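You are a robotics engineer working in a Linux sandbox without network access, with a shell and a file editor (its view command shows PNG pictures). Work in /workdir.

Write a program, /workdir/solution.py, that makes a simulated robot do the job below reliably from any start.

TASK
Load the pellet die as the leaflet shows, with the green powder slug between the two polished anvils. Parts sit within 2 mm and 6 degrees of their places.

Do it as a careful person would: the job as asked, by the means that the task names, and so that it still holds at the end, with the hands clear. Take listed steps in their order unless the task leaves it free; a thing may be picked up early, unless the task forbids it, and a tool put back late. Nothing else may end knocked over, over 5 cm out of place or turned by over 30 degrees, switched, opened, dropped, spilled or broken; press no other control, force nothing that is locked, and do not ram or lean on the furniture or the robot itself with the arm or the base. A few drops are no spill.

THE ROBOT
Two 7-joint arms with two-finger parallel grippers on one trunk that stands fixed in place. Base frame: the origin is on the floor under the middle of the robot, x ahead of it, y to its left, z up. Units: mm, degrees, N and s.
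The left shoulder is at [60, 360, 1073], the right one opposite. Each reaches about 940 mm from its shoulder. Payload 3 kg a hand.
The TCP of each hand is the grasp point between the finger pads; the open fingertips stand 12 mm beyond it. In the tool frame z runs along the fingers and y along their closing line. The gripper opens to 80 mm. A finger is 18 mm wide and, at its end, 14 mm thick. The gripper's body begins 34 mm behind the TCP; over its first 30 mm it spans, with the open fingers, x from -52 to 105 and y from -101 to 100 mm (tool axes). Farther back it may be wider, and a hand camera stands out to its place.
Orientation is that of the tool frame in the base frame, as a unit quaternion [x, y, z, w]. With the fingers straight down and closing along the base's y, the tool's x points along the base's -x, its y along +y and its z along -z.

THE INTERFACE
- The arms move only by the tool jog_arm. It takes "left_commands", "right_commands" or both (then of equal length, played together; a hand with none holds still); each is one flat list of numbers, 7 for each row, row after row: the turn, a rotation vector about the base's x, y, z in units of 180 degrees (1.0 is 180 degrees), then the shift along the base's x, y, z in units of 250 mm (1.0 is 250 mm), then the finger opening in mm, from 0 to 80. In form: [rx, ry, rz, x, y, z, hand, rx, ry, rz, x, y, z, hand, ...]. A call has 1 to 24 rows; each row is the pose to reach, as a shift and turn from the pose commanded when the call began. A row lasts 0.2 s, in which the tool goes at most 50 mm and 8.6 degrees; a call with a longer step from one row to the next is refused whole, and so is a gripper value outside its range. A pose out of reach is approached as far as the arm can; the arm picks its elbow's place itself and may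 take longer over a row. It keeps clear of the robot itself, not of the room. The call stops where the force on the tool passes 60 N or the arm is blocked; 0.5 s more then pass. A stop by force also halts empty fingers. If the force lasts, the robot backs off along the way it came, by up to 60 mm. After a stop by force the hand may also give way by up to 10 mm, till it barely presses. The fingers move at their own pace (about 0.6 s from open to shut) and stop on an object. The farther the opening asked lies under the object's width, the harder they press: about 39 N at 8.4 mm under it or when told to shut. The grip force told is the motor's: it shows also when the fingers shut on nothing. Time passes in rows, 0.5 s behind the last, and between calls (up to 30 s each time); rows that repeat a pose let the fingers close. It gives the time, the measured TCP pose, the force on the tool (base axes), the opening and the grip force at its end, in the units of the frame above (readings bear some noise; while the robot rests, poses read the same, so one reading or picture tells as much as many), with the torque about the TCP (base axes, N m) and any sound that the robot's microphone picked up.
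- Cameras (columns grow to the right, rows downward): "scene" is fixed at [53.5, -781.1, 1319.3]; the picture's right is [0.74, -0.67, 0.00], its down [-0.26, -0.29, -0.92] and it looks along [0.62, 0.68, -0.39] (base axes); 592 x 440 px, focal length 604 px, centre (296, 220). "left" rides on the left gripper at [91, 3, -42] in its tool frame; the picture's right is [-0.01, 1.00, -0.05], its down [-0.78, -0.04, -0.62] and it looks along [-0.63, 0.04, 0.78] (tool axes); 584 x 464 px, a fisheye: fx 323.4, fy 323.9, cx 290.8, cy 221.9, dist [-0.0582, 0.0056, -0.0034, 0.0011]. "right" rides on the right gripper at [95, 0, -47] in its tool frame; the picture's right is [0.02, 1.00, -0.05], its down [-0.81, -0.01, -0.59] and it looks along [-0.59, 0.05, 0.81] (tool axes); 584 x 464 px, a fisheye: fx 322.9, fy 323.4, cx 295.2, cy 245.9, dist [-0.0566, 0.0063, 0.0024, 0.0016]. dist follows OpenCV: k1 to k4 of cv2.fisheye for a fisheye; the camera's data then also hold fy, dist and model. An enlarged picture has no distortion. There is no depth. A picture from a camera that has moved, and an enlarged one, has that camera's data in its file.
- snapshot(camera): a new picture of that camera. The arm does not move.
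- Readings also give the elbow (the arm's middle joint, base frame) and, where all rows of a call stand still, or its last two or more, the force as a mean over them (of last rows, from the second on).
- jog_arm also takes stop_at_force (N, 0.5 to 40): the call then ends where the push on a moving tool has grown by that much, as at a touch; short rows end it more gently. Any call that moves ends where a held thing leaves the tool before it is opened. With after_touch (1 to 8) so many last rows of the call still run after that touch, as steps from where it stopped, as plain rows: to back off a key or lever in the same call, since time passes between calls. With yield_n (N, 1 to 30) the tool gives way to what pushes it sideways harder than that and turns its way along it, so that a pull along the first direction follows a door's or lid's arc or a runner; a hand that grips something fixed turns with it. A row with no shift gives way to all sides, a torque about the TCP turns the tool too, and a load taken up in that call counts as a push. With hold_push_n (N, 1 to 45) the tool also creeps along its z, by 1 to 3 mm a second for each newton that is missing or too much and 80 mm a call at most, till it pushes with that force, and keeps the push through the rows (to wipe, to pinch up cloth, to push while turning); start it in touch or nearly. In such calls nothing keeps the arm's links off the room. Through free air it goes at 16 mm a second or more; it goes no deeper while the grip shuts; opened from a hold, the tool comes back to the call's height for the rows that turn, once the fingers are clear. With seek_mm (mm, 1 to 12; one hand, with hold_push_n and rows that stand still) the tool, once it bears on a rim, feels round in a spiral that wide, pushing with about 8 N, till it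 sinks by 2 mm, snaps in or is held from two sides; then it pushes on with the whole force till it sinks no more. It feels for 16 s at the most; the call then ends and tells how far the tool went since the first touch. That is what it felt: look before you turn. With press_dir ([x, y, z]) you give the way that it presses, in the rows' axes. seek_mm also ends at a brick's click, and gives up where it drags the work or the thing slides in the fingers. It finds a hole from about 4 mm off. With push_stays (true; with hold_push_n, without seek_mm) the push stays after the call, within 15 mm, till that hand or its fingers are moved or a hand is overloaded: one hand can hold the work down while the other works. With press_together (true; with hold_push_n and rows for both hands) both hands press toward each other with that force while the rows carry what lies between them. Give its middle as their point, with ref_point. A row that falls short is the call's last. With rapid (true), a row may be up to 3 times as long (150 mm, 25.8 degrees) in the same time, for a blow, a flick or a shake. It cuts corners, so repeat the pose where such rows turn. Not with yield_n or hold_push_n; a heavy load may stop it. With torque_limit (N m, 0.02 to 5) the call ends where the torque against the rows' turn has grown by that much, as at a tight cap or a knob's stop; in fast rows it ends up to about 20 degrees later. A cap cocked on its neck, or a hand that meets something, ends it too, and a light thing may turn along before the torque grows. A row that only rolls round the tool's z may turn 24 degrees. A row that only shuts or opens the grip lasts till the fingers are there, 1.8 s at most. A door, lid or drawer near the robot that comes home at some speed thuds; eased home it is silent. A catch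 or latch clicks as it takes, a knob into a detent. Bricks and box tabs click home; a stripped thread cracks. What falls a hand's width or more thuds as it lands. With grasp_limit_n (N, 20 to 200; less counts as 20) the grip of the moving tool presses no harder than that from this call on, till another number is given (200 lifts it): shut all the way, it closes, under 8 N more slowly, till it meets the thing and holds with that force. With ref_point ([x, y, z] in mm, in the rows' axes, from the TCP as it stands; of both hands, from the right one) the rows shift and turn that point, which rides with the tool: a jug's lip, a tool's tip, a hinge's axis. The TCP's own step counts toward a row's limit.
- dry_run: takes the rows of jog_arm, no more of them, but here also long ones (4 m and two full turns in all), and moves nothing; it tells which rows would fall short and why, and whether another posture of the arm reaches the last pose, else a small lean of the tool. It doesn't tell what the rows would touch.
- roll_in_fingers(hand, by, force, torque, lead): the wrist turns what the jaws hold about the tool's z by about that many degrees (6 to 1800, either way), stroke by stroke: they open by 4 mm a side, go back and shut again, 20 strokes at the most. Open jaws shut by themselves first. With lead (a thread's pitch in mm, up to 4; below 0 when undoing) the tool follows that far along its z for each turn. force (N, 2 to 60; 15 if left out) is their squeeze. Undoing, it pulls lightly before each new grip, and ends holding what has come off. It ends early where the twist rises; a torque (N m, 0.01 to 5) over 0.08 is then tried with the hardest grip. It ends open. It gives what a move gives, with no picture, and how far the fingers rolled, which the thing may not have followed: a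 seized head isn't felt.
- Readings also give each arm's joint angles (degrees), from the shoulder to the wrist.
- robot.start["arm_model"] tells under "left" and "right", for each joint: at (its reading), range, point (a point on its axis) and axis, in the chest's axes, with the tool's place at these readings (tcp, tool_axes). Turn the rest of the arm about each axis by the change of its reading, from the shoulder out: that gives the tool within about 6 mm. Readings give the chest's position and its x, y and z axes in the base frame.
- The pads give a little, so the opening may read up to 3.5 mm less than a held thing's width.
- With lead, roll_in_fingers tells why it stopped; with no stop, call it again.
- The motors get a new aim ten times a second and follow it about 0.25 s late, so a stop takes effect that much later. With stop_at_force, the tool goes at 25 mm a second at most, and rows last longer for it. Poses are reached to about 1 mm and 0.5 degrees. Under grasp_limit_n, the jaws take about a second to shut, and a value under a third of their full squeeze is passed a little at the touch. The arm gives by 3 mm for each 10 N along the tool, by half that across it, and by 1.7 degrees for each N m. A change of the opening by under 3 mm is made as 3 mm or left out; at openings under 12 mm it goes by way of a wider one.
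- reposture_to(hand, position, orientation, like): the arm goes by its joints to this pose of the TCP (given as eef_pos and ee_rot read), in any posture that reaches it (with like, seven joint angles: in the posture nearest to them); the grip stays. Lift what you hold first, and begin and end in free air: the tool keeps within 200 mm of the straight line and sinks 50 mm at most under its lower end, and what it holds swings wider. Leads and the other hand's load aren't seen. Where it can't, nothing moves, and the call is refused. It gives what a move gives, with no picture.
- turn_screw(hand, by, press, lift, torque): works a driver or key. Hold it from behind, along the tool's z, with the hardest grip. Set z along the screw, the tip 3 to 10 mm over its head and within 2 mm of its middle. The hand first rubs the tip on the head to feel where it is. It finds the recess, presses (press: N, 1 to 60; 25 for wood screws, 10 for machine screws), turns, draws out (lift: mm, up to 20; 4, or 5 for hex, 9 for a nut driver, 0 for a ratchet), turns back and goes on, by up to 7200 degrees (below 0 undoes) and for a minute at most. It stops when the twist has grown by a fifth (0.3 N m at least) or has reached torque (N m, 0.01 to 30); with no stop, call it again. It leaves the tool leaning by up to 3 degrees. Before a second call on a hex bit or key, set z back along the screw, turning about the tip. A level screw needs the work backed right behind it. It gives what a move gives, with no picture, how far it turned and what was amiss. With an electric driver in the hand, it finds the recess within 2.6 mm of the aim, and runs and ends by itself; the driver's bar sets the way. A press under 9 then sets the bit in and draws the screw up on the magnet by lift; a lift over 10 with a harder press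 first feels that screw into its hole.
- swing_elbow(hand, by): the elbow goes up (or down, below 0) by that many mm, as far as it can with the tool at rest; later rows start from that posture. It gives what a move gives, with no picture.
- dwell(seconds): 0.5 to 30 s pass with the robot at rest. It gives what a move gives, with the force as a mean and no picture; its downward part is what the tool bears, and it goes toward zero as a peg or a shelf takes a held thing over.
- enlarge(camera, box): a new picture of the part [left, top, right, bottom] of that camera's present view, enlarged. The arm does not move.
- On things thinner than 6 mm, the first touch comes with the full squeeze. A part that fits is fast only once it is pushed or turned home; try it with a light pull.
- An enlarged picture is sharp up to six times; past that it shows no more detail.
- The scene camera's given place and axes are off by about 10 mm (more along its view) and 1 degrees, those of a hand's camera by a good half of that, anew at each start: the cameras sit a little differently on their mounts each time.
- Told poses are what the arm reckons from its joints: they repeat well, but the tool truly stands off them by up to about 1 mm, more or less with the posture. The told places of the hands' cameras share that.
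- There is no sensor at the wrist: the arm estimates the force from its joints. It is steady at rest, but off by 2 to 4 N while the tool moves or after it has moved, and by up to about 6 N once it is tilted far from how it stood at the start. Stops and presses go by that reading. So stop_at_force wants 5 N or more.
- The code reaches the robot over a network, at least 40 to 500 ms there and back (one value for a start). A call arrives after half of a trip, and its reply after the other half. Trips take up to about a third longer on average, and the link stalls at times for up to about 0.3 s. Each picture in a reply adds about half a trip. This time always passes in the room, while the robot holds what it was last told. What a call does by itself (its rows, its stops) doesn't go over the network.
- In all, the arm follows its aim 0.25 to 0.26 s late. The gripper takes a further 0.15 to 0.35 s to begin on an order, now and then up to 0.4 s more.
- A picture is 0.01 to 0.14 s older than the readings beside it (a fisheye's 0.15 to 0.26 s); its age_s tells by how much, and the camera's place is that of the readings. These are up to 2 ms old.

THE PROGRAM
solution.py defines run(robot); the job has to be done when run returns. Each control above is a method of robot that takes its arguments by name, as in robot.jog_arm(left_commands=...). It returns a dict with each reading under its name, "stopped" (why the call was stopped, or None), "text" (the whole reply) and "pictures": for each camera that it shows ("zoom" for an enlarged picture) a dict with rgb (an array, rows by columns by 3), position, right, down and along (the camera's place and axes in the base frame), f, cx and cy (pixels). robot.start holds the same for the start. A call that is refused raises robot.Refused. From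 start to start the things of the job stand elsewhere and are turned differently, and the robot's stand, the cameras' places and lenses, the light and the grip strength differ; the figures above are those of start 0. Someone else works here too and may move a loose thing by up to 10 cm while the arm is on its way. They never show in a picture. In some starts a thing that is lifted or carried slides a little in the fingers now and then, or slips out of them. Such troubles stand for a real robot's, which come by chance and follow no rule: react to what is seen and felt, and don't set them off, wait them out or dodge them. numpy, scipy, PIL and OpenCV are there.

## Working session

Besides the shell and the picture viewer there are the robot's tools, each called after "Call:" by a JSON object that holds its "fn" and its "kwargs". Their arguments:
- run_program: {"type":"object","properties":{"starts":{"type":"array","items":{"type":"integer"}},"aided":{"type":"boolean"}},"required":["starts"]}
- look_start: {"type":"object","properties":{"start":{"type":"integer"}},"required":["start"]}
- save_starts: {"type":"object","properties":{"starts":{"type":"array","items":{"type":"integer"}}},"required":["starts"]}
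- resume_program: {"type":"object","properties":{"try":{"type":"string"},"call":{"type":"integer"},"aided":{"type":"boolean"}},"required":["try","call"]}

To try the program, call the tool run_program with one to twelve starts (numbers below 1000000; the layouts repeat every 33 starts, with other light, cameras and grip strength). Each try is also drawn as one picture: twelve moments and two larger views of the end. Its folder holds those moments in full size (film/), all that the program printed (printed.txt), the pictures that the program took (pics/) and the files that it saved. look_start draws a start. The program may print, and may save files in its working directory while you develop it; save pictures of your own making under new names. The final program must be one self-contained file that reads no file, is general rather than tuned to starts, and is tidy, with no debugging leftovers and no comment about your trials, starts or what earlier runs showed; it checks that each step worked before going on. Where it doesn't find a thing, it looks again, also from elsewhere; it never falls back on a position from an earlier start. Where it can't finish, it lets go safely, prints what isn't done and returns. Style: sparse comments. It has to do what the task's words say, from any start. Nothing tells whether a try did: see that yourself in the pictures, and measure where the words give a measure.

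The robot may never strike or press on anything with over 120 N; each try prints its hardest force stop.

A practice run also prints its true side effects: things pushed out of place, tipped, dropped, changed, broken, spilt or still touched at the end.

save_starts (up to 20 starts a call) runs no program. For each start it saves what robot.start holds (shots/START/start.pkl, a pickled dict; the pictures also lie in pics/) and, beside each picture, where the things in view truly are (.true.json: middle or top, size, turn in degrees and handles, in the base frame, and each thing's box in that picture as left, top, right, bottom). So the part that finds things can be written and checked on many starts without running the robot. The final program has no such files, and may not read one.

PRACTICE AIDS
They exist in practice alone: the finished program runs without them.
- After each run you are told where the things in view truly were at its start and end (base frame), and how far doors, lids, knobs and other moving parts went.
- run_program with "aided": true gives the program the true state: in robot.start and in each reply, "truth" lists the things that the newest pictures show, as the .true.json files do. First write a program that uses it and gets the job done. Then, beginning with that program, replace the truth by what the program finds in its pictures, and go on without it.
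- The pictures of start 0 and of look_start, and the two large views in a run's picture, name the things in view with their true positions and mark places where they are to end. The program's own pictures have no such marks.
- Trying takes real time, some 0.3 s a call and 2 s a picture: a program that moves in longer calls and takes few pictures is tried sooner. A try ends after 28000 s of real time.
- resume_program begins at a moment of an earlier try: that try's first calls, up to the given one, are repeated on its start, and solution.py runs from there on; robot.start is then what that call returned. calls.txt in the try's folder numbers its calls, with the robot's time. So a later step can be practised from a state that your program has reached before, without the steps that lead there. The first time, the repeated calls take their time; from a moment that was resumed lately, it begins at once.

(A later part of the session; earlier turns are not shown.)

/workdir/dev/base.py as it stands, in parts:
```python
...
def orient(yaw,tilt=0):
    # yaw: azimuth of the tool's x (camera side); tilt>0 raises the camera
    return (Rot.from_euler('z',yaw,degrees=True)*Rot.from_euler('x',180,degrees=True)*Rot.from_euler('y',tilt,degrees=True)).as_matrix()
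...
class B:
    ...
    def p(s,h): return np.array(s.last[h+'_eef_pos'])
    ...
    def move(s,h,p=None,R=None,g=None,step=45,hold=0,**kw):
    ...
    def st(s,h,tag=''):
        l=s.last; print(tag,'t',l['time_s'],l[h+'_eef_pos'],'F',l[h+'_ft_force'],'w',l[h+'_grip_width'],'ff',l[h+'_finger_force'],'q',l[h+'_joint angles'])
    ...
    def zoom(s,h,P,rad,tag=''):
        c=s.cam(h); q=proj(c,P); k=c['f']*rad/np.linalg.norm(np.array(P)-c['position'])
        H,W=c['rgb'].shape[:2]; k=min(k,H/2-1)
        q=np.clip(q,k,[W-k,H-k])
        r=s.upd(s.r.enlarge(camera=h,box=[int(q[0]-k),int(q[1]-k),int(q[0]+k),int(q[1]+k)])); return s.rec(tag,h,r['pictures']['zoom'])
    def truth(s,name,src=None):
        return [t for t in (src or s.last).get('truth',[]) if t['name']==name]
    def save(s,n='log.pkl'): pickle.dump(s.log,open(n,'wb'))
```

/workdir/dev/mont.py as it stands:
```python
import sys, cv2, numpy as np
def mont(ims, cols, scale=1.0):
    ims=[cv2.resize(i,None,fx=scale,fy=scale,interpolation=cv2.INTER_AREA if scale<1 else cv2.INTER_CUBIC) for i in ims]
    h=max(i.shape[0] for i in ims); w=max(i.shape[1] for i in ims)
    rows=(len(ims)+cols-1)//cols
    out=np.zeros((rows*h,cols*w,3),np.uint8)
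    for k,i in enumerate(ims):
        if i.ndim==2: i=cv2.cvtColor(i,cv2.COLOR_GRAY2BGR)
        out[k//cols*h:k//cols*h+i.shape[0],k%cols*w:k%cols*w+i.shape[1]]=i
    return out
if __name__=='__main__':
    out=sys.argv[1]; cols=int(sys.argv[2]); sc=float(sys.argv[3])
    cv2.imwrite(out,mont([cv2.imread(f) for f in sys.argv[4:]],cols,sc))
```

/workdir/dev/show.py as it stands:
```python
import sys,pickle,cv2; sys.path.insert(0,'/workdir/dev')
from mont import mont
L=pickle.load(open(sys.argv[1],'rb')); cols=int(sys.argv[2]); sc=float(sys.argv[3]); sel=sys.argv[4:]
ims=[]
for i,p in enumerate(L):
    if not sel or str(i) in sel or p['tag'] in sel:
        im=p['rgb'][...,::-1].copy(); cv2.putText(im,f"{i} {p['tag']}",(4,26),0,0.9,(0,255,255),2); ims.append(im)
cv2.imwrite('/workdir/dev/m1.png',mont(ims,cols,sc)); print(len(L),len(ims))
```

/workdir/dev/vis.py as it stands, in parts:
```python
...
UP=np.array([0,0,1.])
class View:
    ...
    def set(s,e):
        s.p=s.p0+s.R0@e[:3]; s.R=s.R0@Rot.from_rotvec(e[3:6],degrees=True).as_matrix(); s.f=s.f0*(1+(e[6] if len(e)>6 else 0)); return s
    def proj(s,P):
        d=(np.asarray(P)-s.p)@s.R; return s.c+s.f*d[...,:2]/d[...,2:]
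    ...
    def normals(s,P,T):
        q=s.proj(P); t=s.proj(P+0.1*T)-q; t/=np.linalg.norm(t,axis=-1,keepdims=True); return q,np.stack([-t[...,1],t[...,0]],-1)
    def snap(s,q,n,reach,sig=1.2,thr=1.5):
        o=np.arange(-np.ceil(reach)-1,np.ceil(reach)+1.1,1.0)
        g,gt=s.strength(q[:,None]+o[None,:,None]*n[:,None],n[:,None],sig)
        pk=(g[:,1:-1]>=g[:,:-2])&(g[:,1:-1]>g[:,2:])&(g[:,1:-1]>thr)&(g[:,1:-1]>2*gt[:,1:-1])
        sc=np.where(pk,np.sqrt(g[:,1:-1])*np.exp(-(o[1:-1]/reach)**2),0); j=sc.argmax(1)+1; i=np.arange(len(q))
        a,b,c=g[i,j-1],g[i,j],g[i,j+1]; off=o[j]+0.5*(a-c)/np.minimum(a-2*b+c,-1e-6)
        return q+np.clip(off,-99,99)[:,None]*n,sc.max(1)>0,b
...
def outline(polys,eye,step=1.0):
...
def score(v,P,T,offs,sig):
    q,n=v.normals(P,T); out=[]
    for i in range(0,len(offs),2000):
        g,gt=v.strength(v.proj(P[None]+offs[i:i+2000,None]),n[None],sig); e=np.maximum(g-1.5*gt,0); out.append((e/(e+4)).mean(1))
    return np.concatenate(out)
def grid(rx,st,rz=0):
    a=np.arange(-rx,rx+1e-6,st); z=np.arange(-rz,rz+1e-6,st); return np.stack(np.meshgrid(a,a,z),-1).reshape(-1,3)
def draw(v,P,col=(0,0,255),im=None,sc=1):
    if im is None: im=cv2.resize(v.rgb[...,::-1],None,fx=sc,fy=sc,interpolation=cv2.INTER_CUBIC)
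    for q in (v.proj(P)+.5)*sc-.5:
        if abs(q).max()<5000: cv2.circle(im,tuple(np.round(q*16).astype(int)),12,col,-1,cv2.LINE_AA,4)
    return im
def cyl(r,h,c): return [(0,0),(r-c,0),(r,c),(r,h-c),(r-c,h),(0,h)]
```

View /workdir/dev/m1.png

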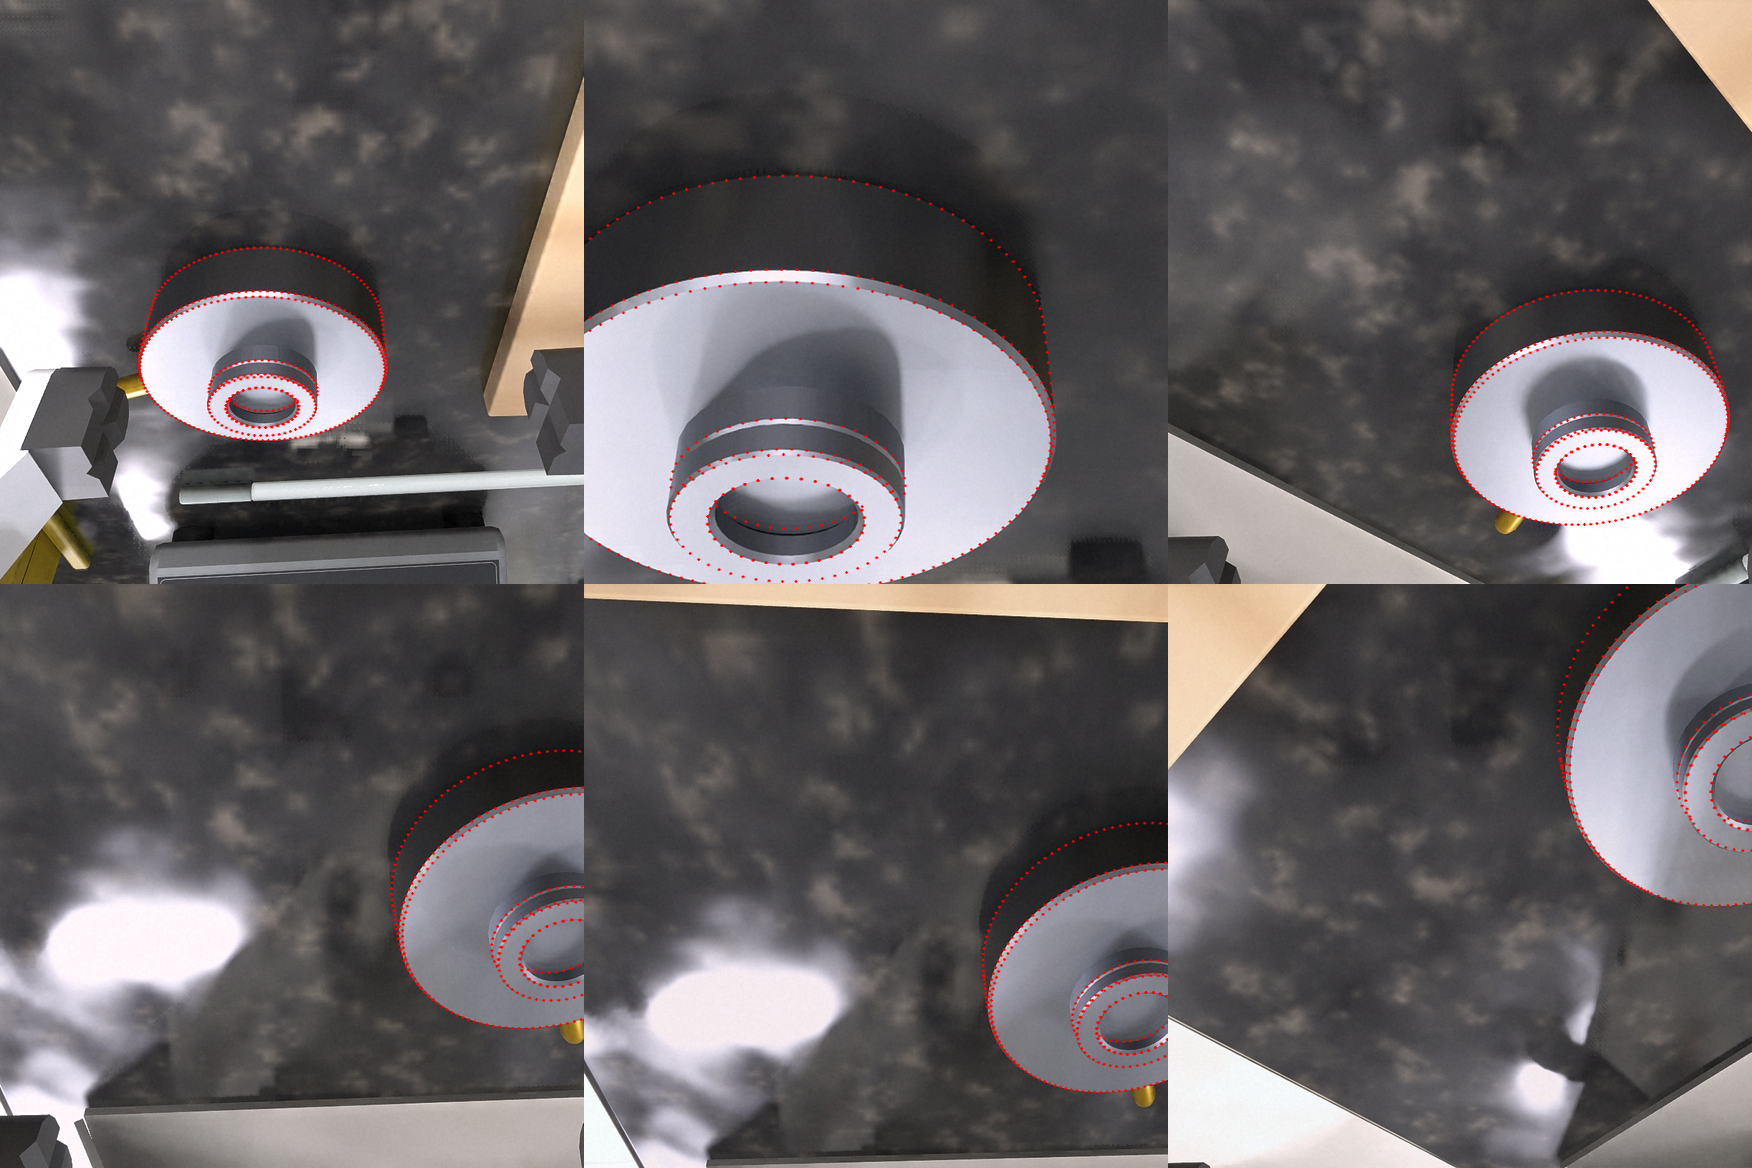

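```bash
cd /workdir; cat >> dev/vis.py <<'E'
def refine(v,shape,k,c,reaches=(3,2,1.5),fixz=False):
    c=np.array(c,float)
    for reach in reaches:
        P,T,I=outline(shape,(v.p-c)/k,1); P=P*k; q,n=v.normals(P+c,T); m,ok,st=v.snap(q,n,reach,1.0,2.0)
        ok&=(q.min(1)>3)&(q.max(1)<580); z0=c[2]
        c=least_squares(lambda x:np.r_[((v.proj(P[ok]+x)-m[ok])*n[ok]).sum(1),np.full(300,(x[2]-z0)*30*fixz)],c,loss='cauchy',f_scale=.5).x
    return c,ok.mean()
def locate(v,shape,k,c,rng=4,fixz=True):
    c=np.array(c,float); P,T,I=outline(shape,(v.p-c)/k,2); px=np.linalg.norm(c-v.p)/v.f
    o=grid(rng,px*3); s=score(v,P*k+c,T,o,2.5); c=c+o[s.argmax()]
    P,T,I=outline(shape,(v.p-c)/k,2)
    o=grid(px*12,px,0 if fixz else px*12); s=score(v,P*k+c,T,o,1.2); c=c+o[s.argmax()]
    return refine(v,shape,k,c,fixz=fixz)
E
cat > dev/t3.py <<'E'
import sys,pickle; sys.path.insert(0,'dev')
from vis import *; from mont import mont
np.set_printoptions(precision=2,suppress=True,linewidth=150)
L=pickle.load(open('runs/004_start0/log.pkl','rb'))
k=.95
foot=[[(0,0),(39,0),(40,1),(40,19),(39,20),(16.4,20),(17,20.6),(17,25.4),(16.4,26),(17,26.6),(17,31.4),(16.4,32),(11.3,32),(10.4,31),(10.4,27),(11.3,26),(0,26)]]
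e=np.array([-4.1,2.5,-15,0,.38,-.38,0]); ims=[]; V=[]
c=np.array([730.7,-92,849.])
for i in (2,3,4,5,7,9,10,11):
    v=View(L[i]).set(e); cc,sc=locate(v,foot,k,c,2,False); print(cc,sc); V.append((v,cc))
prof=np.array(foot[0],float); free=np.arange(2,16)
for freef in (0,1):
  for it in range(4):
    obs=[]
    for v,cc in V:
        cc=cc if it==0 and not freef else c
        v.set(e); P,Tn,I=outline([prof],(v.p-cc)/k,1); q,n=v.normals(P*k+cc,Tn); m,ok,st=v.snap(q,n,1.5,.8,2.5)
        ok&=(q.min(1)>3)&(q.max(1)<580)&(Tn[:,2]==0)
        obs.append((v,np.arctan2(P[ok,1],P[ok,0]),I[ok],m[ok],n[ok]))
    def res(x,split=False):
        pr=prof.copy(); pr[free]=x[10:].reshape(-1,2); out=[]
        for v,a,I,m,n in obs:
            v.set(x[:7]); P=np.c_[pr[I,0]*np.cos(a),pr[I,0]*np.sin(a),pr[I,1]]*k+x[7:10]; out.append(((v.proj(P)-m)*n).sum(1))
        if split: return out
        return np.concatenate(out+[(pr-np.array(foot[0])).ravel()*.3,[(pr[4,1]-20)*300, x[6]*(0 if freef else 1e6)]])
    r=least_squares(res,np.r_[e,c,prof[free].ravel()],loss='soft_l1',f_scale=.5,x_scale='jac'); x=r.x; e=x[:7]; c=x[7:10]; prof[free]=x[10:].reshape(-1,2)
  print('e',e,e[6],'c',c,[float(np.median(abs(z)).round(2)) for z in res(x,True)]); print(prof.T)
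  if not freef: e0=e.copy()
SH={'foot':foot,'barrel':[[(11.4,0),(24.5,0),(25,.5),(25,5.5),(24.5,6),(25,6.5),(25,47.5),(24.5,48),(11.4,48),(10.4,47)]],'anvil':[cyl(10,16,1)],'slug':[cyl(9.6,12,.8)],'plunger':[cyl(10,50,1)]}
T={0:('foot',[671,-64,849]),1:('foot',[671,-64,849]),13:('anvil',[629,105,858.6]),14:('barrel',[762,256,858.6]),15:('slug',[667,59,858.6]),16:('anvil',[728,99,858.6]),17:('plunger',[716,31,858.6])}
for i,(n,c) in T.items():
    v=View(L[i]).set(e0); c,sc=locate(v,SH[n],k,c,2,False); print(n,c,sc)
    prof=np.array(SH[n][0],float)
    P,Tn,I=outline([prof],(v.p-c)/k,.5); q,nn=v.normals(P*k+c,Tn); m,ok,st=v.snap(q,nn,2.5,.8,2.5); ok&=Tn[:,2]==0
    a=np.arctan2(P[:,1],P[:,0]); out=[]
    for j in np.unique(I[ok]):
        w=ok&(I==j)
        if w.sum()>15: out.append((tuple(prof[j].tolist()),least_squares(lambda x:((v.proj(np.c_[x[0]*np.cos(a[w]),x[0]*np.sin(a[w]),0*a[w]+x[1]]*k+c)-m[w])*nn[w]).sum(1),prof[j],loss='cauchy',f_scale=.5).x.round(2).tolist()))
    print('   ',out)
E
python3 dev/t3.py; python3 - <<'E'
import pickle,cv2,sys; sys.path.insert(0,'dev'); from mont import mont
L=pickle.load(open('runs/004_start0/log.pkl','rb'))
a=cv2.imread('runs/003_start0/pics/015_zoom.png')[150:350,100:380]
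cv2.imwrite('dev/m1.png',mont([L[12]['rgb'][100:380,180:470,::-1],L[18]['rgb'][100:380,180:470,::-1],a],3,2))
E
```

```text
[731.11 -91.95 848.36] 0.8763948497854077
[731.03 -91.94 848.5 ] 0.6394849785407726
[730.65 -91.97 848.51] 0.7971137521222411
[730.81 -91.67 848.79] 0.4860994102780118
[730.64 -91.74 849.18] 0.5319148936170213
[730.68 -92.04 848.75] 0.409130060292851
[730.69 -91.79 847.83] 0.4189723320158103
[730.83 -92.03 848.3 ] 0.7378559463986599
e [ -4.18   2.9  -15.13   0.04   0.4   -0.46  -0.  ] -2.223404231092214e-09 c [730.51 -91.77 849.36] [0.18, 0.34, 0.47, 0.51, 0.29, 0.36, 0.36, 0.18]
[[ 0.   39.   39.7  39.8  38.9  16.85 16.85 16.97 16.61 16.9  16.66 16.36 11.11 10.17 10.14 10.64  0.  ]
 [ 0.    0.    0.87 18.75 20.   19.83 19.82 25.4  26.03 26.33 31.13 30.8  30.89 30.   26.83 26.11 26.  ]]
e [ -4.22   3.06 -13.81   0.08   0.42  -0.47  -0.01] -0.007290607243993124 c [730.51 -91.77 849.39] [0.2, 0.33, 0.43, 0.46, 0.28, 0.46, 0.4, 0.18]
[[ 0.   39.   39.71 39.79 38.9  16.84 16.84 16.96 16.56 16.87 16.56 16.35 11.12 10.19 10.15 10.72  0.  ]
 [ 0.    0.    0.88 18.73 20.   19.8  19.8  25.35 25.95 26.28 31.01 30.74 30.84 29.95 26.79 26.02 26.  ]]
foot [671.28 -64.27 848.39] 0.8612765957446809
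    [((40.0, 1.0), [39.91, 0.86]), ((40.0, 19.0), [40.02, 18.98]), ((39.0, 20.0), [39.02, 20.12]), ((17.0, 20.6), [16.91, 19.85]), ((17.0, 25.4), [17.01, 25.35]), ((17.0, 26.6), [16.96, 26.54]), ((17.0, 31.4), [16.74, 31.34]), ((16.4, 32.0), [16.65, 31.31]), ((11.3, 32.0), [11.11, 31.08]), ((10.4, 31.0), [10.17, 30.16]), ((10.4, 27.0), [10.11, 27.03])]
foot [671.5  -64.44 848.36] 0.48425531914893616
    [((40.0, 19.0), [39.98, 19.22]), ((39.0, 20.0), [38.96, 20.31]), ((17.0, 20.6), [16.97, 20.13]), ((17.0, 25.4), [17.01, 25.64]), ((17.0, 26.6), [16.98, 26.55]), ((17.0, 31.4), [16.99, 30.79]), ((16.4, 32.0), [16.53, 31.46]), ((11.3, 32.0), [11.13, 31.56]), ((10.4, 31.0), [10.23, 30.18]), ((10.4, 27.0), [10.2, 27.14]), ((11.3, 26.0), [9.92, 27.5])]
anvil [628.45 105.15 858.95] 0.9714285714285714
    [((10.0, 1.0), [9.94, 0.74]), ((10.0, 15.0), [9.96, 15.02]), ((9.0, 16.0), [9.14, 15.88])]
barrel [761.81 255.01 857.9 ] 0.9704301075268817
    [((25.0, 0.5), [24.77, -0.2]), ((25.0, 5.5), [25.0, 6.47]), ((25.0, 6.5), [24.94, 6.35]), ((25.0, 47.5), [25.0, 47.44]), ((24.5, 48.0), [24.52, 48.04]), ((11.4, 48.0), [11.41, 48.03]), ((10.4, 47.0), [10.23, 46.7])]
slug [666.02  58.3  859.72] 0.9329268292682927
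    [((9.6, 0.8), [9.58, 0.8]), ((9.6, 11.2), [9.61, 11.18]), ((8.799999999999999, 12.0), [8.82, 12.06])]
anvil [727.94  98.62 859.07] 0.9714285714285714
    [((10.0, 1.0), [9.94, 0.8]), ((10.0, 15.0), [9.95, 15.03]), ((9.0, 16.0), [9.14, 15.88])]
plunger [716.79  29.9  856.75] 0.9876543209876543
    [((10.0, 1.0), [10.12, 1.35]), ((10.0, 49.0), [10.07, 48.92]), ((9.0, 50.0), [8.82, 50.19])]
```

View /workdir/dev/m1.png

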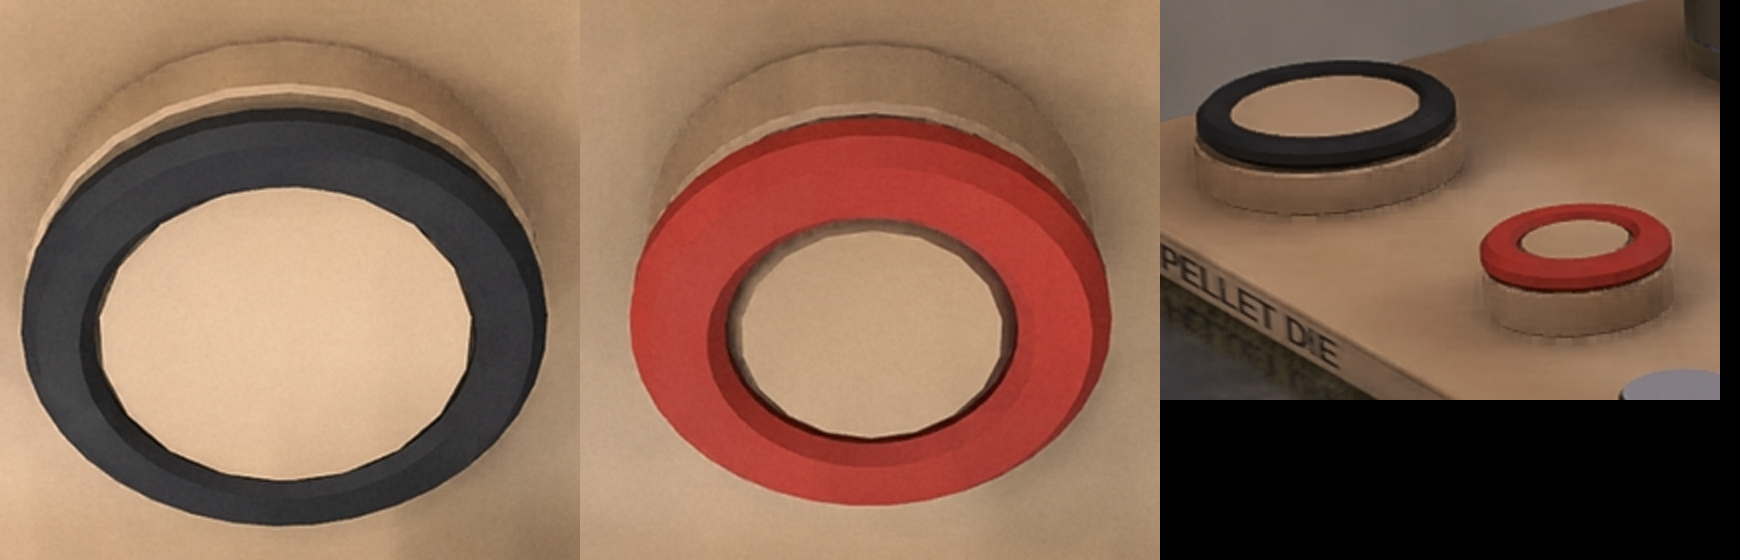

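```bash
cd /workdir; cat > dev/shapes.py <<'E'
def ring(a,b): return [(a+1.5,0),(b-1.5,0),(b,2.5),(b-1.5,5),(a+1.5,5),(a,2.5)]
SH={'foot':[[(0,0),(39,0),(40,1),(40,19),(39,20),(17,20),(17,25.4),(16.5,26),(17,26.5),(17,30.5),(16.5,31),(11.15,31),(10.2,30.1),(10.2,26.9),(11.1,26),(0,26)]],
'barrel':[[(17.5,0),(24.6,0),(25,.4),(25,6),(24.6,6.4),(25,6.8),(25,47.5),(24.5,48),(11.4,48),(10.25,46.8),(10.25,6),(17.5,6)]],
'anvil':[cyl(9.95,16,.85)],'slug':[cyl(9.6,12,.8)],'plunger':[cyl(9.95,50,1.2)],'large':[ring(17.4,24)],'small':[ring(10.4,17)]}
NM={'foot':'die foot','barrel':'die barrel','anvil':'polished anvil','slug':'green powder slug','plunger':'long plunger','large':'large seal ring','small':'small seal ring'}
def fit5(v,shape,k,c,mask=None):
    x=np.r_[c,0,0]; h=max(z for r,z in shape[0])/2*k*UP
    tf=lambda x,P:Rot.from_rotvec([x[3],x[4],0],degrees=True).apply(P-h)+h+x[:3]
    for reach in (12,8,5,3,2,2):
        R=Rot.from_rotvec([x[3],x[4],0],degrees=True)
        P,T,I=outline(shape,(R.inv().apply(v.p-x[:3]-h)+h)/k,.7); P=P*k; q,n=v.normals(tf(x,P),R.apply(T)); m,ok,st=v.snap(q,n,reach,1.0,2.0)
        vis=(q.min(1)>3)&(q.max(1)<580)
        if mask: vis&=mask(tf(x,P))
        ok&=vis
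        x=least_squares(lambda x:((v.proj(tf(x,P[ok]))-m[ok])*n[ok]).sum(1),x,loss='cauchy',f_scale=reach/4).x
    return x,ok.sum()/vis.sum(),tf(x,P[vis])
E
cat > dev/exp2.py <<'E'
np.set_printoptions(precision=2,suppress=True,linewidth=150)
def run(robot):
    b=B(robot)
    try: go(b,robot)
    finally: b.save()
def go(b,robot):
    h='left'; k=.95; e=np.array([-4.18,2.9,-15.13,.04,.4,-.46]); zb=858.7
    b.move('right',[350,-450,1200])
    b.move(h,[660,200,1000],orient(180))
    def test(n,i,yaw,tilt,tip,limit):
        c=np.array(b.truth(NM[n],robot.start)[i]['centre']); c[2]=zb+(8*k if n in('large','small') else 0)
        r=max(r for r,z in SH[n][0])*k; H=max(z for r,z in SH[n][0])*k; R=orient(yaw,tilt)
        t=np.radians(abs(tilt)); off=UP*(tip+4*np.cos(t)+7.5*np.sin(t))-R@[0,0,8]
        b.move(h,[c[0],c[1],960],R,g=2*r+12); b.move(h,c+off+UP*40,R,hold=1)
        v=View(b.zoom(h,c+UP*H/2,max(r,H/2)*1.2+8,n)).set(e); c,sc=locate(v,SH[n],k,c,4); print(n,'at',c,sc)
        b.move(h,c+off+UP*15,R); b.move(h,c+off,R,step=5,stop_at_force=8); b.st(h,'down')
        b.move(h,g=0,hold=2,grasp_limit_n=limit); b.st(h,'shut'); rel=b.R(h).T@(c-b.p(h))
        for dz in (0,40):
            if dz: b.move(h,b.p(h)+UP*8,step=3); b.move(h,b.p(h)+UP*(dz-8),step=20,hold=2); b.st(h,'up')
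            c2=b.p(h)+b.R(h)@rel
            pic=b.zoom(h,c2+UP*H/2,max(r,H/2)*1.2+6,n); v=View(pic).set(e); x,sc,P=fit5(v,SH[n],k,c2); pic['rgb0']=pic['rgb']; pic['rgb']=draw(v,P[::3])[...,::-1]
            print('  held',x[:3]-c2,x[3:],round(sc,2))
        b.move(h,c+off+UP*10,R); b.move(h,c+off,R,step=3,stop_at_force=8); b.st(h,'back'); b.move(h,g=2*r+12,hold=2); b.move(h,[c[0],c[1],960],R)
    test('large',0,180,0,.3,20); test('small',0,180,0,.3,20); test('slug',0,180,0,4,20)
    test('anvil',0,180,20,4,200); test('slug',0,180,20,3,200); test('small',0,180,20,-2,200); test('large',0,180,20,-2,200)
    b.move(h,[700,200,1000],orient(90)); test('barrel',0,0,30,15,200); test('plunger',0,-20,25,25,200)
E
cat dev/base.py dev/vis.py dev/shapes.py dev/exp2.py > solution.py
```

```text
(no output)
```

Call:
{"fn": "run_program", "kwargs": {"starts": [0], "aided": true}}

```text
start 0: the program ran to its end; ended at 154 s after 129 calls; force stops 0; side effects: glass rod was pushed out of place; picture: runs/005_start0/film.png
truly, at the start (base frame, mm): die foot middle [674.0, -72.0, 864.0], turned -161.0 degrees; large seal ring middle [661.0, 263.0, 869.0], turned -4.0 degrees; polished anvil middle [629.0, 105.0, 866.0], turned -113.0 degrees; die barrel middle [762.0, 256.0, 881.0], turned 99.0 degrees; green powder slug middle [667.0, 59.0, 864.0], turned -169.0 degrees; polished anvil middle [728.0, 99.0, 866.0], turned -60.0 degrees; long plunger middle [716.0, 31.0, 882.0], turned -51.0 degrees; small seal ring middle [658.0, 180.0, 869.0], turned -7.0 degrees; die leaflet middle [686.0, -392.0, 982.0], turned -90.0 degrees; die parts board middle [700.0, 147.0, 860.0], turned -92.0 degrees; balance power switch middle [907.0, 251.0, 895.0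], turned to -7.0 degrees (shut -7.0, open 7.0); balance tare button middle [909.0, 122.0, 896.0], slid to -0.0 (shut 0.0, open 3.0); chalk suspension tube middle [875.0, -228.0, 902.0], turned -90.0 degrees; chalk suspension tube middle [876.0, -305.0, 902.0], turned -90.0 degrees; hot plate stirrer speed dial middle [896.0, -123.0, 902.0], turned to 101.3 degrees (shut 0.0, open 240.0)
truly, at the end (base frame, mm): die foot middle [674.0, -72.0, 864.0], turned -161.0 degrees; large seal ring middle [655.0, 266.0, 869.0], turned -7.0 degrees; polished anvil middle [794.0, 106.0, 857.0], turned -152.0 degrees; die barrel middle [826.0, 252.0, 872.0], turned 98.0 degrees; green powder slug middle [788.0, 52.0, 855.0], turned -158.0 degrees; polished anvil middle [833.0, 90.0, 857.0], turned -58.0 degrees; long plunger middle [837.0, 14.0, 859.0], turned 81.0 degrees; small seal ring middle [689.0, 161.0, 861.0], turned 130.0 degrees; die parts board middle [684.0, 146.0, 860.0], turned -97.0 degrees; glass rod middle [854.0, -45.0, 853.0], turned -102.0 degrees; hot plate stirrer heat dial middle [895.0, -26.0, 902.0], turned to 200.2 degrees (shut 0.0, open 240.0); hot plate stirrer power switch middle [896.0, -74.0, 895.0], turned to -7.0 degrees (shut -7.0, open 7.0); balance tare button middle [909.0, 122.0, 896.0], slid to -0.0 (shut 0.0, open 3.0); hot plate stirrer speed dial middle [896.0, -123.0, 902.0], turned to 101.3 degrees (shut 0.0, open 240.0); main bench first top drawer middle [773.0, 40.0, 677.0], slid to 0.0 (shut 0.0, open 370.0); balance power switch middle [907.0, 251.0, 895.0], turned to -7.0 degrees (shut -7.0, open 7.0)
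truly, parts that move: balance power switch turns from -7 (shut) to 7 (open) degrees: -7 at the start, -7 to -7 on the way, -7 at the end; balance tare button slides from 0 (shut) to 3 (open) mm: -0 at the start, -0 to -0 on the way, -0 at the end; hot plate stirrer speed dial turns from 0 (shut) to 240 (open) degrees: 101.3 at the start, 101.3 to 101.3 on the way, 101.3 at the end; hot plate stirrer heat dial turns from 0 (shut) to 240 (open) degrees: 200.2 at the start, 200.2 to 200.2 on the way, 200.2 at the end; hot plate stirrer power switch turns from -7 (shut) to 7 (open) degrees: -7 at the start, -7 to -7 on the way, -7 at the end; main bench first top drawer slides from 0 (shut) to 370 (open) mm: 0 at the start, 0 to 0 on the way, 0 at the end; balance pan slides from -1 (shut) to 6 (open) mm: -0 at the start, -0 to -0 on the way, -0 at the end
.4] w 0.0 ff 30.6 q [9.9, 36.7, 6.4, 91.4, 1.4, 71.1, 15.2]
  held [ 0.   -0.08  0.53] [ 6.54 -0.39] 0.23
up t 96.1 [655.6, 181.7, 917.5] F [0.4, -1.2, 0.2] w 0.0 ff 30.4 q [9.8, 33.8, 6.6, 90.8, 1.6, 74.9, 15.4]
  held [ 2.99 -1.04 -3.5 ] [-2.58 -3.77] 0.15
STOP stopped in row 4 (left hand): the force on the tool changed by as much as was asked; the commanded pose now lies on the row's line, as far along as the tool got
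   >> ["stopped in row 4 (left hand): the force on the tool changed by as much as was asked; the commanded pose now lies on the row's line, as far along as the tool got"]
back t 99.0 [655.9, 181.6, 883.5] F [2.4, -0.1, 1.8] w 0.0 ff 30.0 q [9.8, 36.4, 6.5, 92.0, 1.6, 70.9, 15.0]
large at [655.93 265.82 866.3 ] 0.7638095238095238
down t 107.0 [658.7, 265.5, 877.7] F [0.1, -0.4, 0.7] w 57.0 ff 0.0 q [4.7, 34.6, 4.0, 95.7, 0.8, 69.7, 8.0]
shut t 108.7 [658.7, 265.4, 877.8] F [0.1, -0.7, 0.6] w 45.1 ff 38.7 q [4.7, 34.5, 4.0, 95.7, 0.7, 69.6, 8.0]
  held [ 0.12 -0.75 -0.36] [-0.45 -1.89] 0.73
up t 111.8 [658.0, 265.9, 917.1] F [1.0, -0.5, -2.8] w 44.8 ff 38.0 q [4.7, 31.2, 4.1, 94.9, 0.7, 73.8, 8.4]
  held [-2.04 -0.65  1.  ] [-0.7  6. ] 0.51
back t 114.6 [658.0, 265.6, 878.5] F [-1.2, -1.0, 0.8] w 44.8 ff 37.9 q [4.5, 34.4, 4.1, 95.9, 1.1, 69.6, 7.7]
barrel at [755.7  253.05 858.7 ] 0.054945054945054944
down t 126.9 [751.6, 252.9, 888.1] F [1.6, -1.6, 0.4] w 57.9 ff 0.0 q [-7.2, 33.6, 13.1, 109.9, -49.2, 10.3, -131.8]
shut t 128.8 [751.6, 253.4, 887.9] F [1.5, -1.7, 0.7] w 0.0 ff 26.7 q [-7.3, 33.7, 13.1, 109.9, -49.2, 10.3, -131.9]
  held [2.25 1.52 4.59] [ 7.09 -0.17] 0.1
up t 132.1 [751.6, 253.4, 928.0] F [0.4, -0.4, -0.2] w 0.0 ff 26.5 q [-11.3, 29.4, 18.4, 111.2, -44.6, 14.0, -136.7]
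  held [-1.14  1.29 -0.4 ] [2.   4.89] 0.06
back t 135.0 [751.8, 253.3, 888.2] F [1.4, -1.0, 2.4] w 0.0 ff 26.8 q [-7.5, 33.7, 13.4, 109.9, -49.5, 10.4, -131.6]
plunger at [718.35  34.93 858.7 ] 0.03389830508474576
down t 143.6 [715.5, 36.6, 897.2] F [-0.2, -0.9, 0.8] w 31.4 ff 0.1 q [0.0, 39.8, 27.8, 100.5, -44.6, 23.8, -143.7]
shut t 145.2 [715.6, 36.7, 896.9] F [-0.4, -0.9, 0.8] w 0.0 ff 27.8 q [0.0, 39.8, 27.8, 100.5, -44.6, 23.7, -143.6]
  held [ 1.29  0.72 -6.  ] [ -7.74 -19.96] 0.36
up t 148.2 [715.5, 36.4, 937.0] F [0.4, -2.2, -1.4] w 0.0 ff 27.7 q [-2.4, 36.2, 31.3, 101.0, -41.3, 27.2, -146.5]
  held [-2.08  2.66 -4.88] [2.69 1.2 ] 0.3
back t 151.1 [715.4, 35.9, 897.3] F [1.5, -2.4, 2.2] w 0.0 ff 27.7 q [0.8, 39.5, 27.0, 100.7, -45.7, 23.1, -141.9]
```

```bash
cd /workdir; cat runs/005_start0/printed.txt | sed 's/ q \[.*//' | cut -c1-250; python3 dev/show.py runs/005_start0/log.pkl 6 0.52 1 2 4 5 7 8 10 11 13 14 16 17 19 20 22 23 25 26
```

```text
large at [662.28 262.71 866.3 ] 0.66015625
down t 11.1 [662.0, 263.4, 879.4] F [-0.6, -1.8, 1.5] w 57.9 ff 0.0
shut t 13.2 [662.0, 263.5, 879.5] F [-0.9, -1.3, 1.4] w 44.8 ff 18.0
  held [-0.09  0.56 -0.1 ] [ 0.15 -2.08] 0.56
up t 16.2 [662.5, 263.0, 919.0] F [0.6, -2.7, -2.6] w 44.8 ff 18.4
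  held [-1.94  0.78  0.81] [-0.31  2.48] 0.38
back t 18.9 [662.0, 263.4, 879.7] F [0.0, -0.7, 0.4] w 44.8 ff 18.7
small at [657.36 178.89 866.3 ] 0.6029411764705882
down t 26.5 [657.5, 179.0, 878.0] F [1.1, -1.7, 1.1] w 44.5 ff 0.1
shut t 28.6 [657.4, 179.0, 878.1] F [1.1, -1.6, 1.2] w 31.4 ff 18.5
  held [ 0.24 -0.29 -1.16] [-0.03 -0.32] 0.67
STOP stopped in row 4 (left hand): the held thing left the tool; the commanded pose is now the measured one
   >> ['stopped in row 4 (left hand): the held thing left the tool; the commanded pose is now the measured one']
up t 31.8 [658.5, 179.1, 918.0] F [1.5, 0.8, -1.4] w 21.4 ff 0.0
  held [-5.8  -0.42  4.05] [-9.35  1.86] 0.14
STOP stopped in row 4 (left hand): the force on the tool changed by as much as was asked; the commanded pose now lies on the row's line, as far along as the tool got
   >> ["stopped in row 4 (left hand): the force on the tool changed by as much as was asked; the commanded pose now lies on the row's line, as far along as the tool got"]
back t 34.8 [657.2, 178.4, 882.5] F [0.7, -1.9, 2.0] w 0.0 ff 0.4
slug at [662.85  61.38 858.7 ] 0.0
down t 44.6 [662.7, 62.3, 873.8] F [0.5, -1.5, 1.6] w 30.7 ff 0.0
shut t 47.0 [662.8, 62.4, 873.9] F [0.5, -1.6, 1.7] w 0.0 ff 12.0
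  held [-0.36  0.56 -0.04] [0.61 7.24] 0.36
up t 50.1 [662.8, 62.2, 913.9] F [-0.3, -0.6, 0.7] w 0.0 ff 12.0
  held [-0.49  0.37 -0.48] [0.5 4.2] 0.23
back t 52.8 [662.9, 61.3, 874.5] F [1.5, -1.0, 0.9] w 0.0 ff 12.1
anvil at [629.24 103.37 858.7 ] 0.0
down t 60.4 [631.7, 103.5, 875.9] F [1.5, -0.2, 3.4] w 30.1 ff 0.1
shut t 62.1 [631.8, 103.4, 876.1] F [1.4, -0.1, 3.2] w 0.0 ff 30.4
  held [ 2.26 -0.48 -3.05] [ 0.06 18.51] 0.26
up t 65.1 [631.6, 103.7, 916.0] F [0.1, -0.2, 0.2] w 0.0 ff 30.5
  held [ 1.8  -0.37 -3.92] [ 0.06 18.58] 0.24
back t 67.9 [631.7, 103.4, 876.7] F [0.3, -1.3, 2.4] w 0.0 ff 30.8
slug at [663.24  58.41 858.7 ] 0.0
down t 75.5 [665.8, 58.3, 875.1] F [0.8, -1.6, 2.0] w 31.0 ff 0.0
shut t 77.2 [665.8, 58.2, 875.1] F [1.2, -1.5, 1.0] w 0.0 ff 30.1
  held [-1.18 -0.68  0.01] [-0.88  2.16] 0.28
up t 80.3 [665.7, 58.2, 915.1] F [-1.0, -0.2, -0.9] w 0.0 ff 30.7
  held [-1.51 -0.79 -1.9 ] [ 1.24 11.22] 0.21
back t 83.2 [665.7, 58.2, 875.8] F [0.4, -0.5, 2.0] w 0.0 ff 30.4
small at [652.91 181.78 866.3 ] 0.28654970760233917
down t 91.1 [655.9, 181.5, 877.8] F [-0.8, 0.7, 2.2] w 44.2 ff 0.0
shut t 93.0 [657.8, 181.4, 883.1] F [0.4, 1.8, 11.4] w 0.0 ff 30.6
  held [ 0.   -0.08  0.53] [ 6.54 -0.39] 0.23
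up t 96.1 [655.6, 181.7, 917.5] F [0.4, -1.2, 0.2] w 0.0 ff 30.4
  held [ 2.99 -1.04 -3.5 ] [-2.58 -3.77] 0.15
STOP stopped in row 4 (left hand): the force on the tool changed by as much as was asked; the commanded pose now lies on the row's line, as far along as the tool got
   >> ["stopped in row 4 (left hand): the force on the tool changed by as much as was asked; the commanded pose now lies on the row's line, as far along as the tool got"]
back t 99.0 [655.9, 181.6, 883.5] F [2.4, -0.1, 1.8] w 0.0 ff 30.0
large at [655.93 265.82 866.3 ] 0.7638095238095238
down t 107.0 [658.7, 265.5, 877.7] F [0.1, -0.4, 0.7] w 57.0 ff 0.0
shut t 108.7 [658.7, 265.4, 877.8] F [0.1, -0.7, 0.6] w 45.1 ff 38.7
  held [ 0.12 -0.75 -0.36] [-0.45 -1.89] 0.73
up t 111.8 [658.0, 265.9, 917.1] F [1.0, -0.5, -2.8] w 44.8 ff 38.0
  held [-2.04 -0.65  1.  ] [-0.7  6. ] 0.51
back t 114.6 [658.0, 265.6, 878.5] F [-1.2, -1.0, 0.8] w 44.8 ff 37.9
barrel at [755.7  253.05 858.7 ] 0.054945054945054944
down t 126.9 [751.6, 252.9, 888.1] F [1.6, -1.6, 0.4] w 57.9 ff 0.0
shut t 128.8 [751.6, 253.4, 887.9] F [1.5, -1.7, 0.7] w 0.0 ff 26.7
  held [2.25 1.52 4.59] [ 7.09 -0.17] 0.1
up t 132.1 [751.6, 253.4, 928.0] F [0.4, -0.4, -0.2] w 0.0 ff 26.5
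  held [-1.14  1.29 -0.4 ] [2.   4.89] 0.06
back t 135.0 [751.8, 253.3, 888.2] F [1.4, -1.0, 2.4] w 0.0 ff 26.8
plunger at [718.35  34.93 858.7 ] 0.03389830508474576
down t 143.6 [715.5, 36.6, 897.2] F [-0.2, -0.9, 0.8] w 31.4 ff 0.1
shut t 145.2 [715.6, 36.7, 896.9] F [-0.4, -0.9, 0.8] w 0.0 ff 27.8
  held [ 1.29  0.72 -6.  ] [ -7.74 -19.96] 0.36
up t 148.2 [715.5, 36.4, 937.0] F [0.4, -2.2, -1.4] w 0.0 ff 27.7
  held [-2.08  2.66 -4.88] [2.69 1.2 ] 0.3
back t 151.1 [715.4, 35.9, 897.3] F [1.5, -2.4, 2.2] w 0.0 ff 27.7
27 18
```

View /workdir/dev/m1.png

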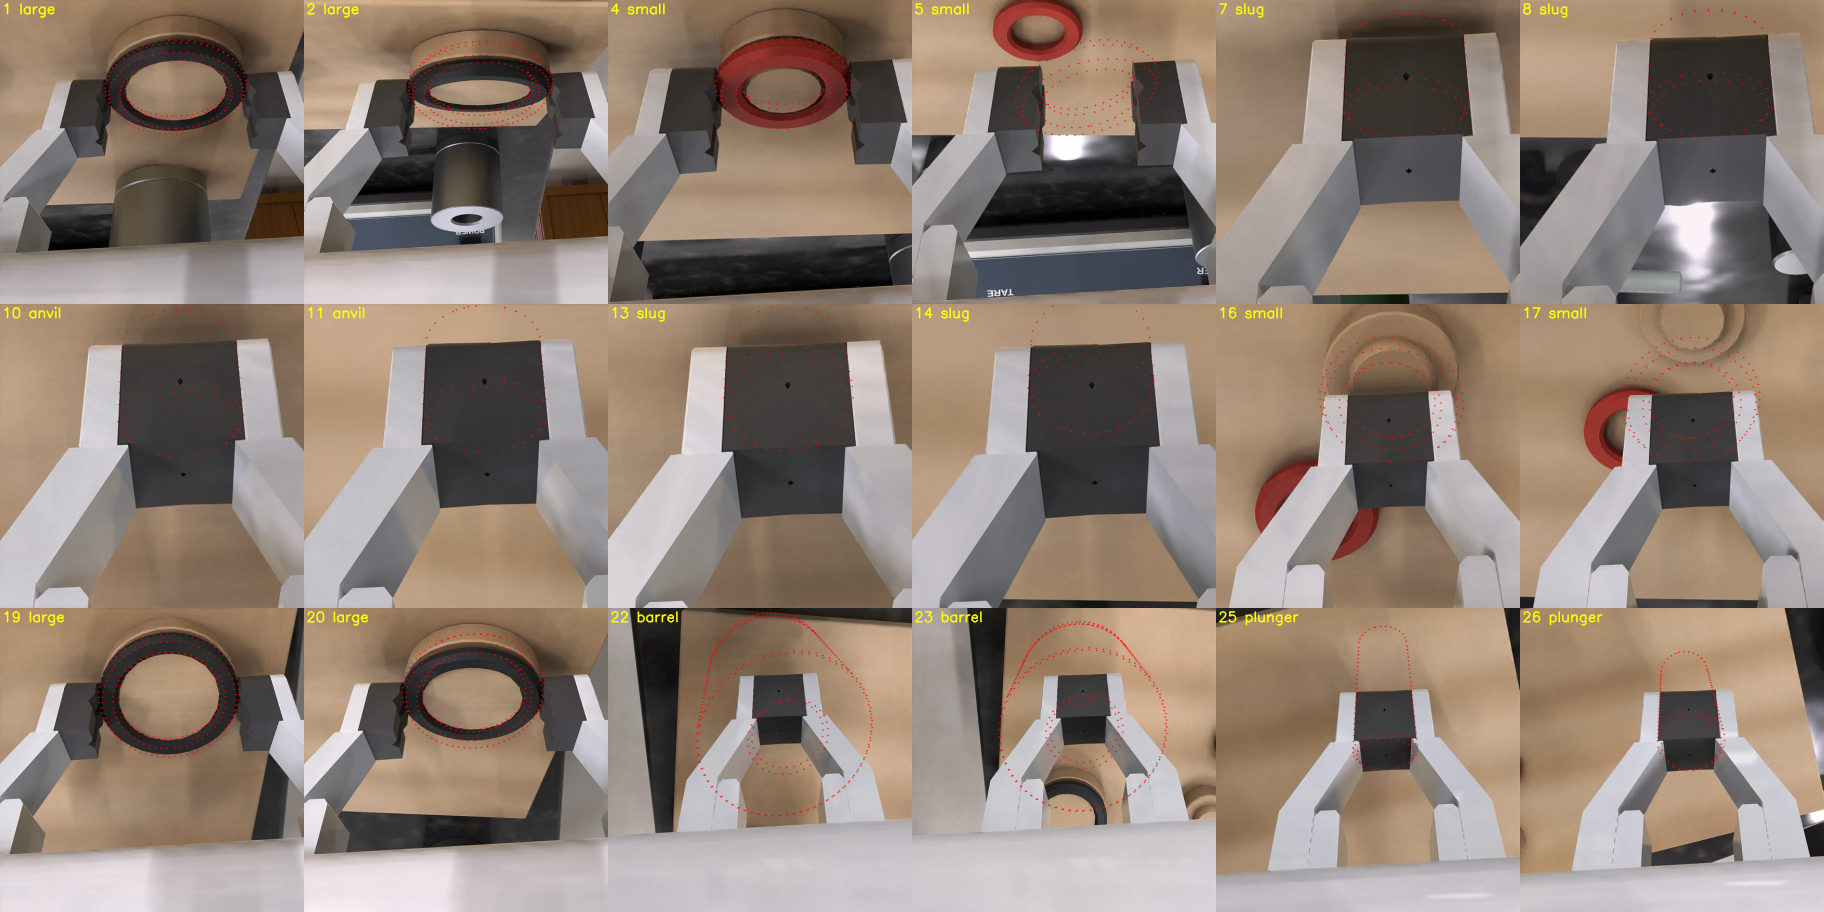

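```bash
cd /workdir; ls runs/005_start0/film; python3 - <<'E'
import cv2,glob,sys; sys.path.insert(0,'dev'); from mont import mont
F=sorted(glob.glob('runs/005_start0/film/*.png')); ims=[cv2.imread(f) for f in F[:6]]; print(ims[0].shape)
h,w=ims[0].shape[:2]
cv2.imwrite('dev/m1.png',mont([i[int(h*.25):int(h*.62),int(w*.2):int(w*.62)] for i in ims],3,2))
E
```

```text
00_0s.png
01_13s.png
02_30s.png
03_42s.png
04_53s.png
05_70s.png
06_81s.png
07_96s.png
08_109s.png
09_123s.png
10_145s.png
11_154s.png
(400, 640, 3)
```

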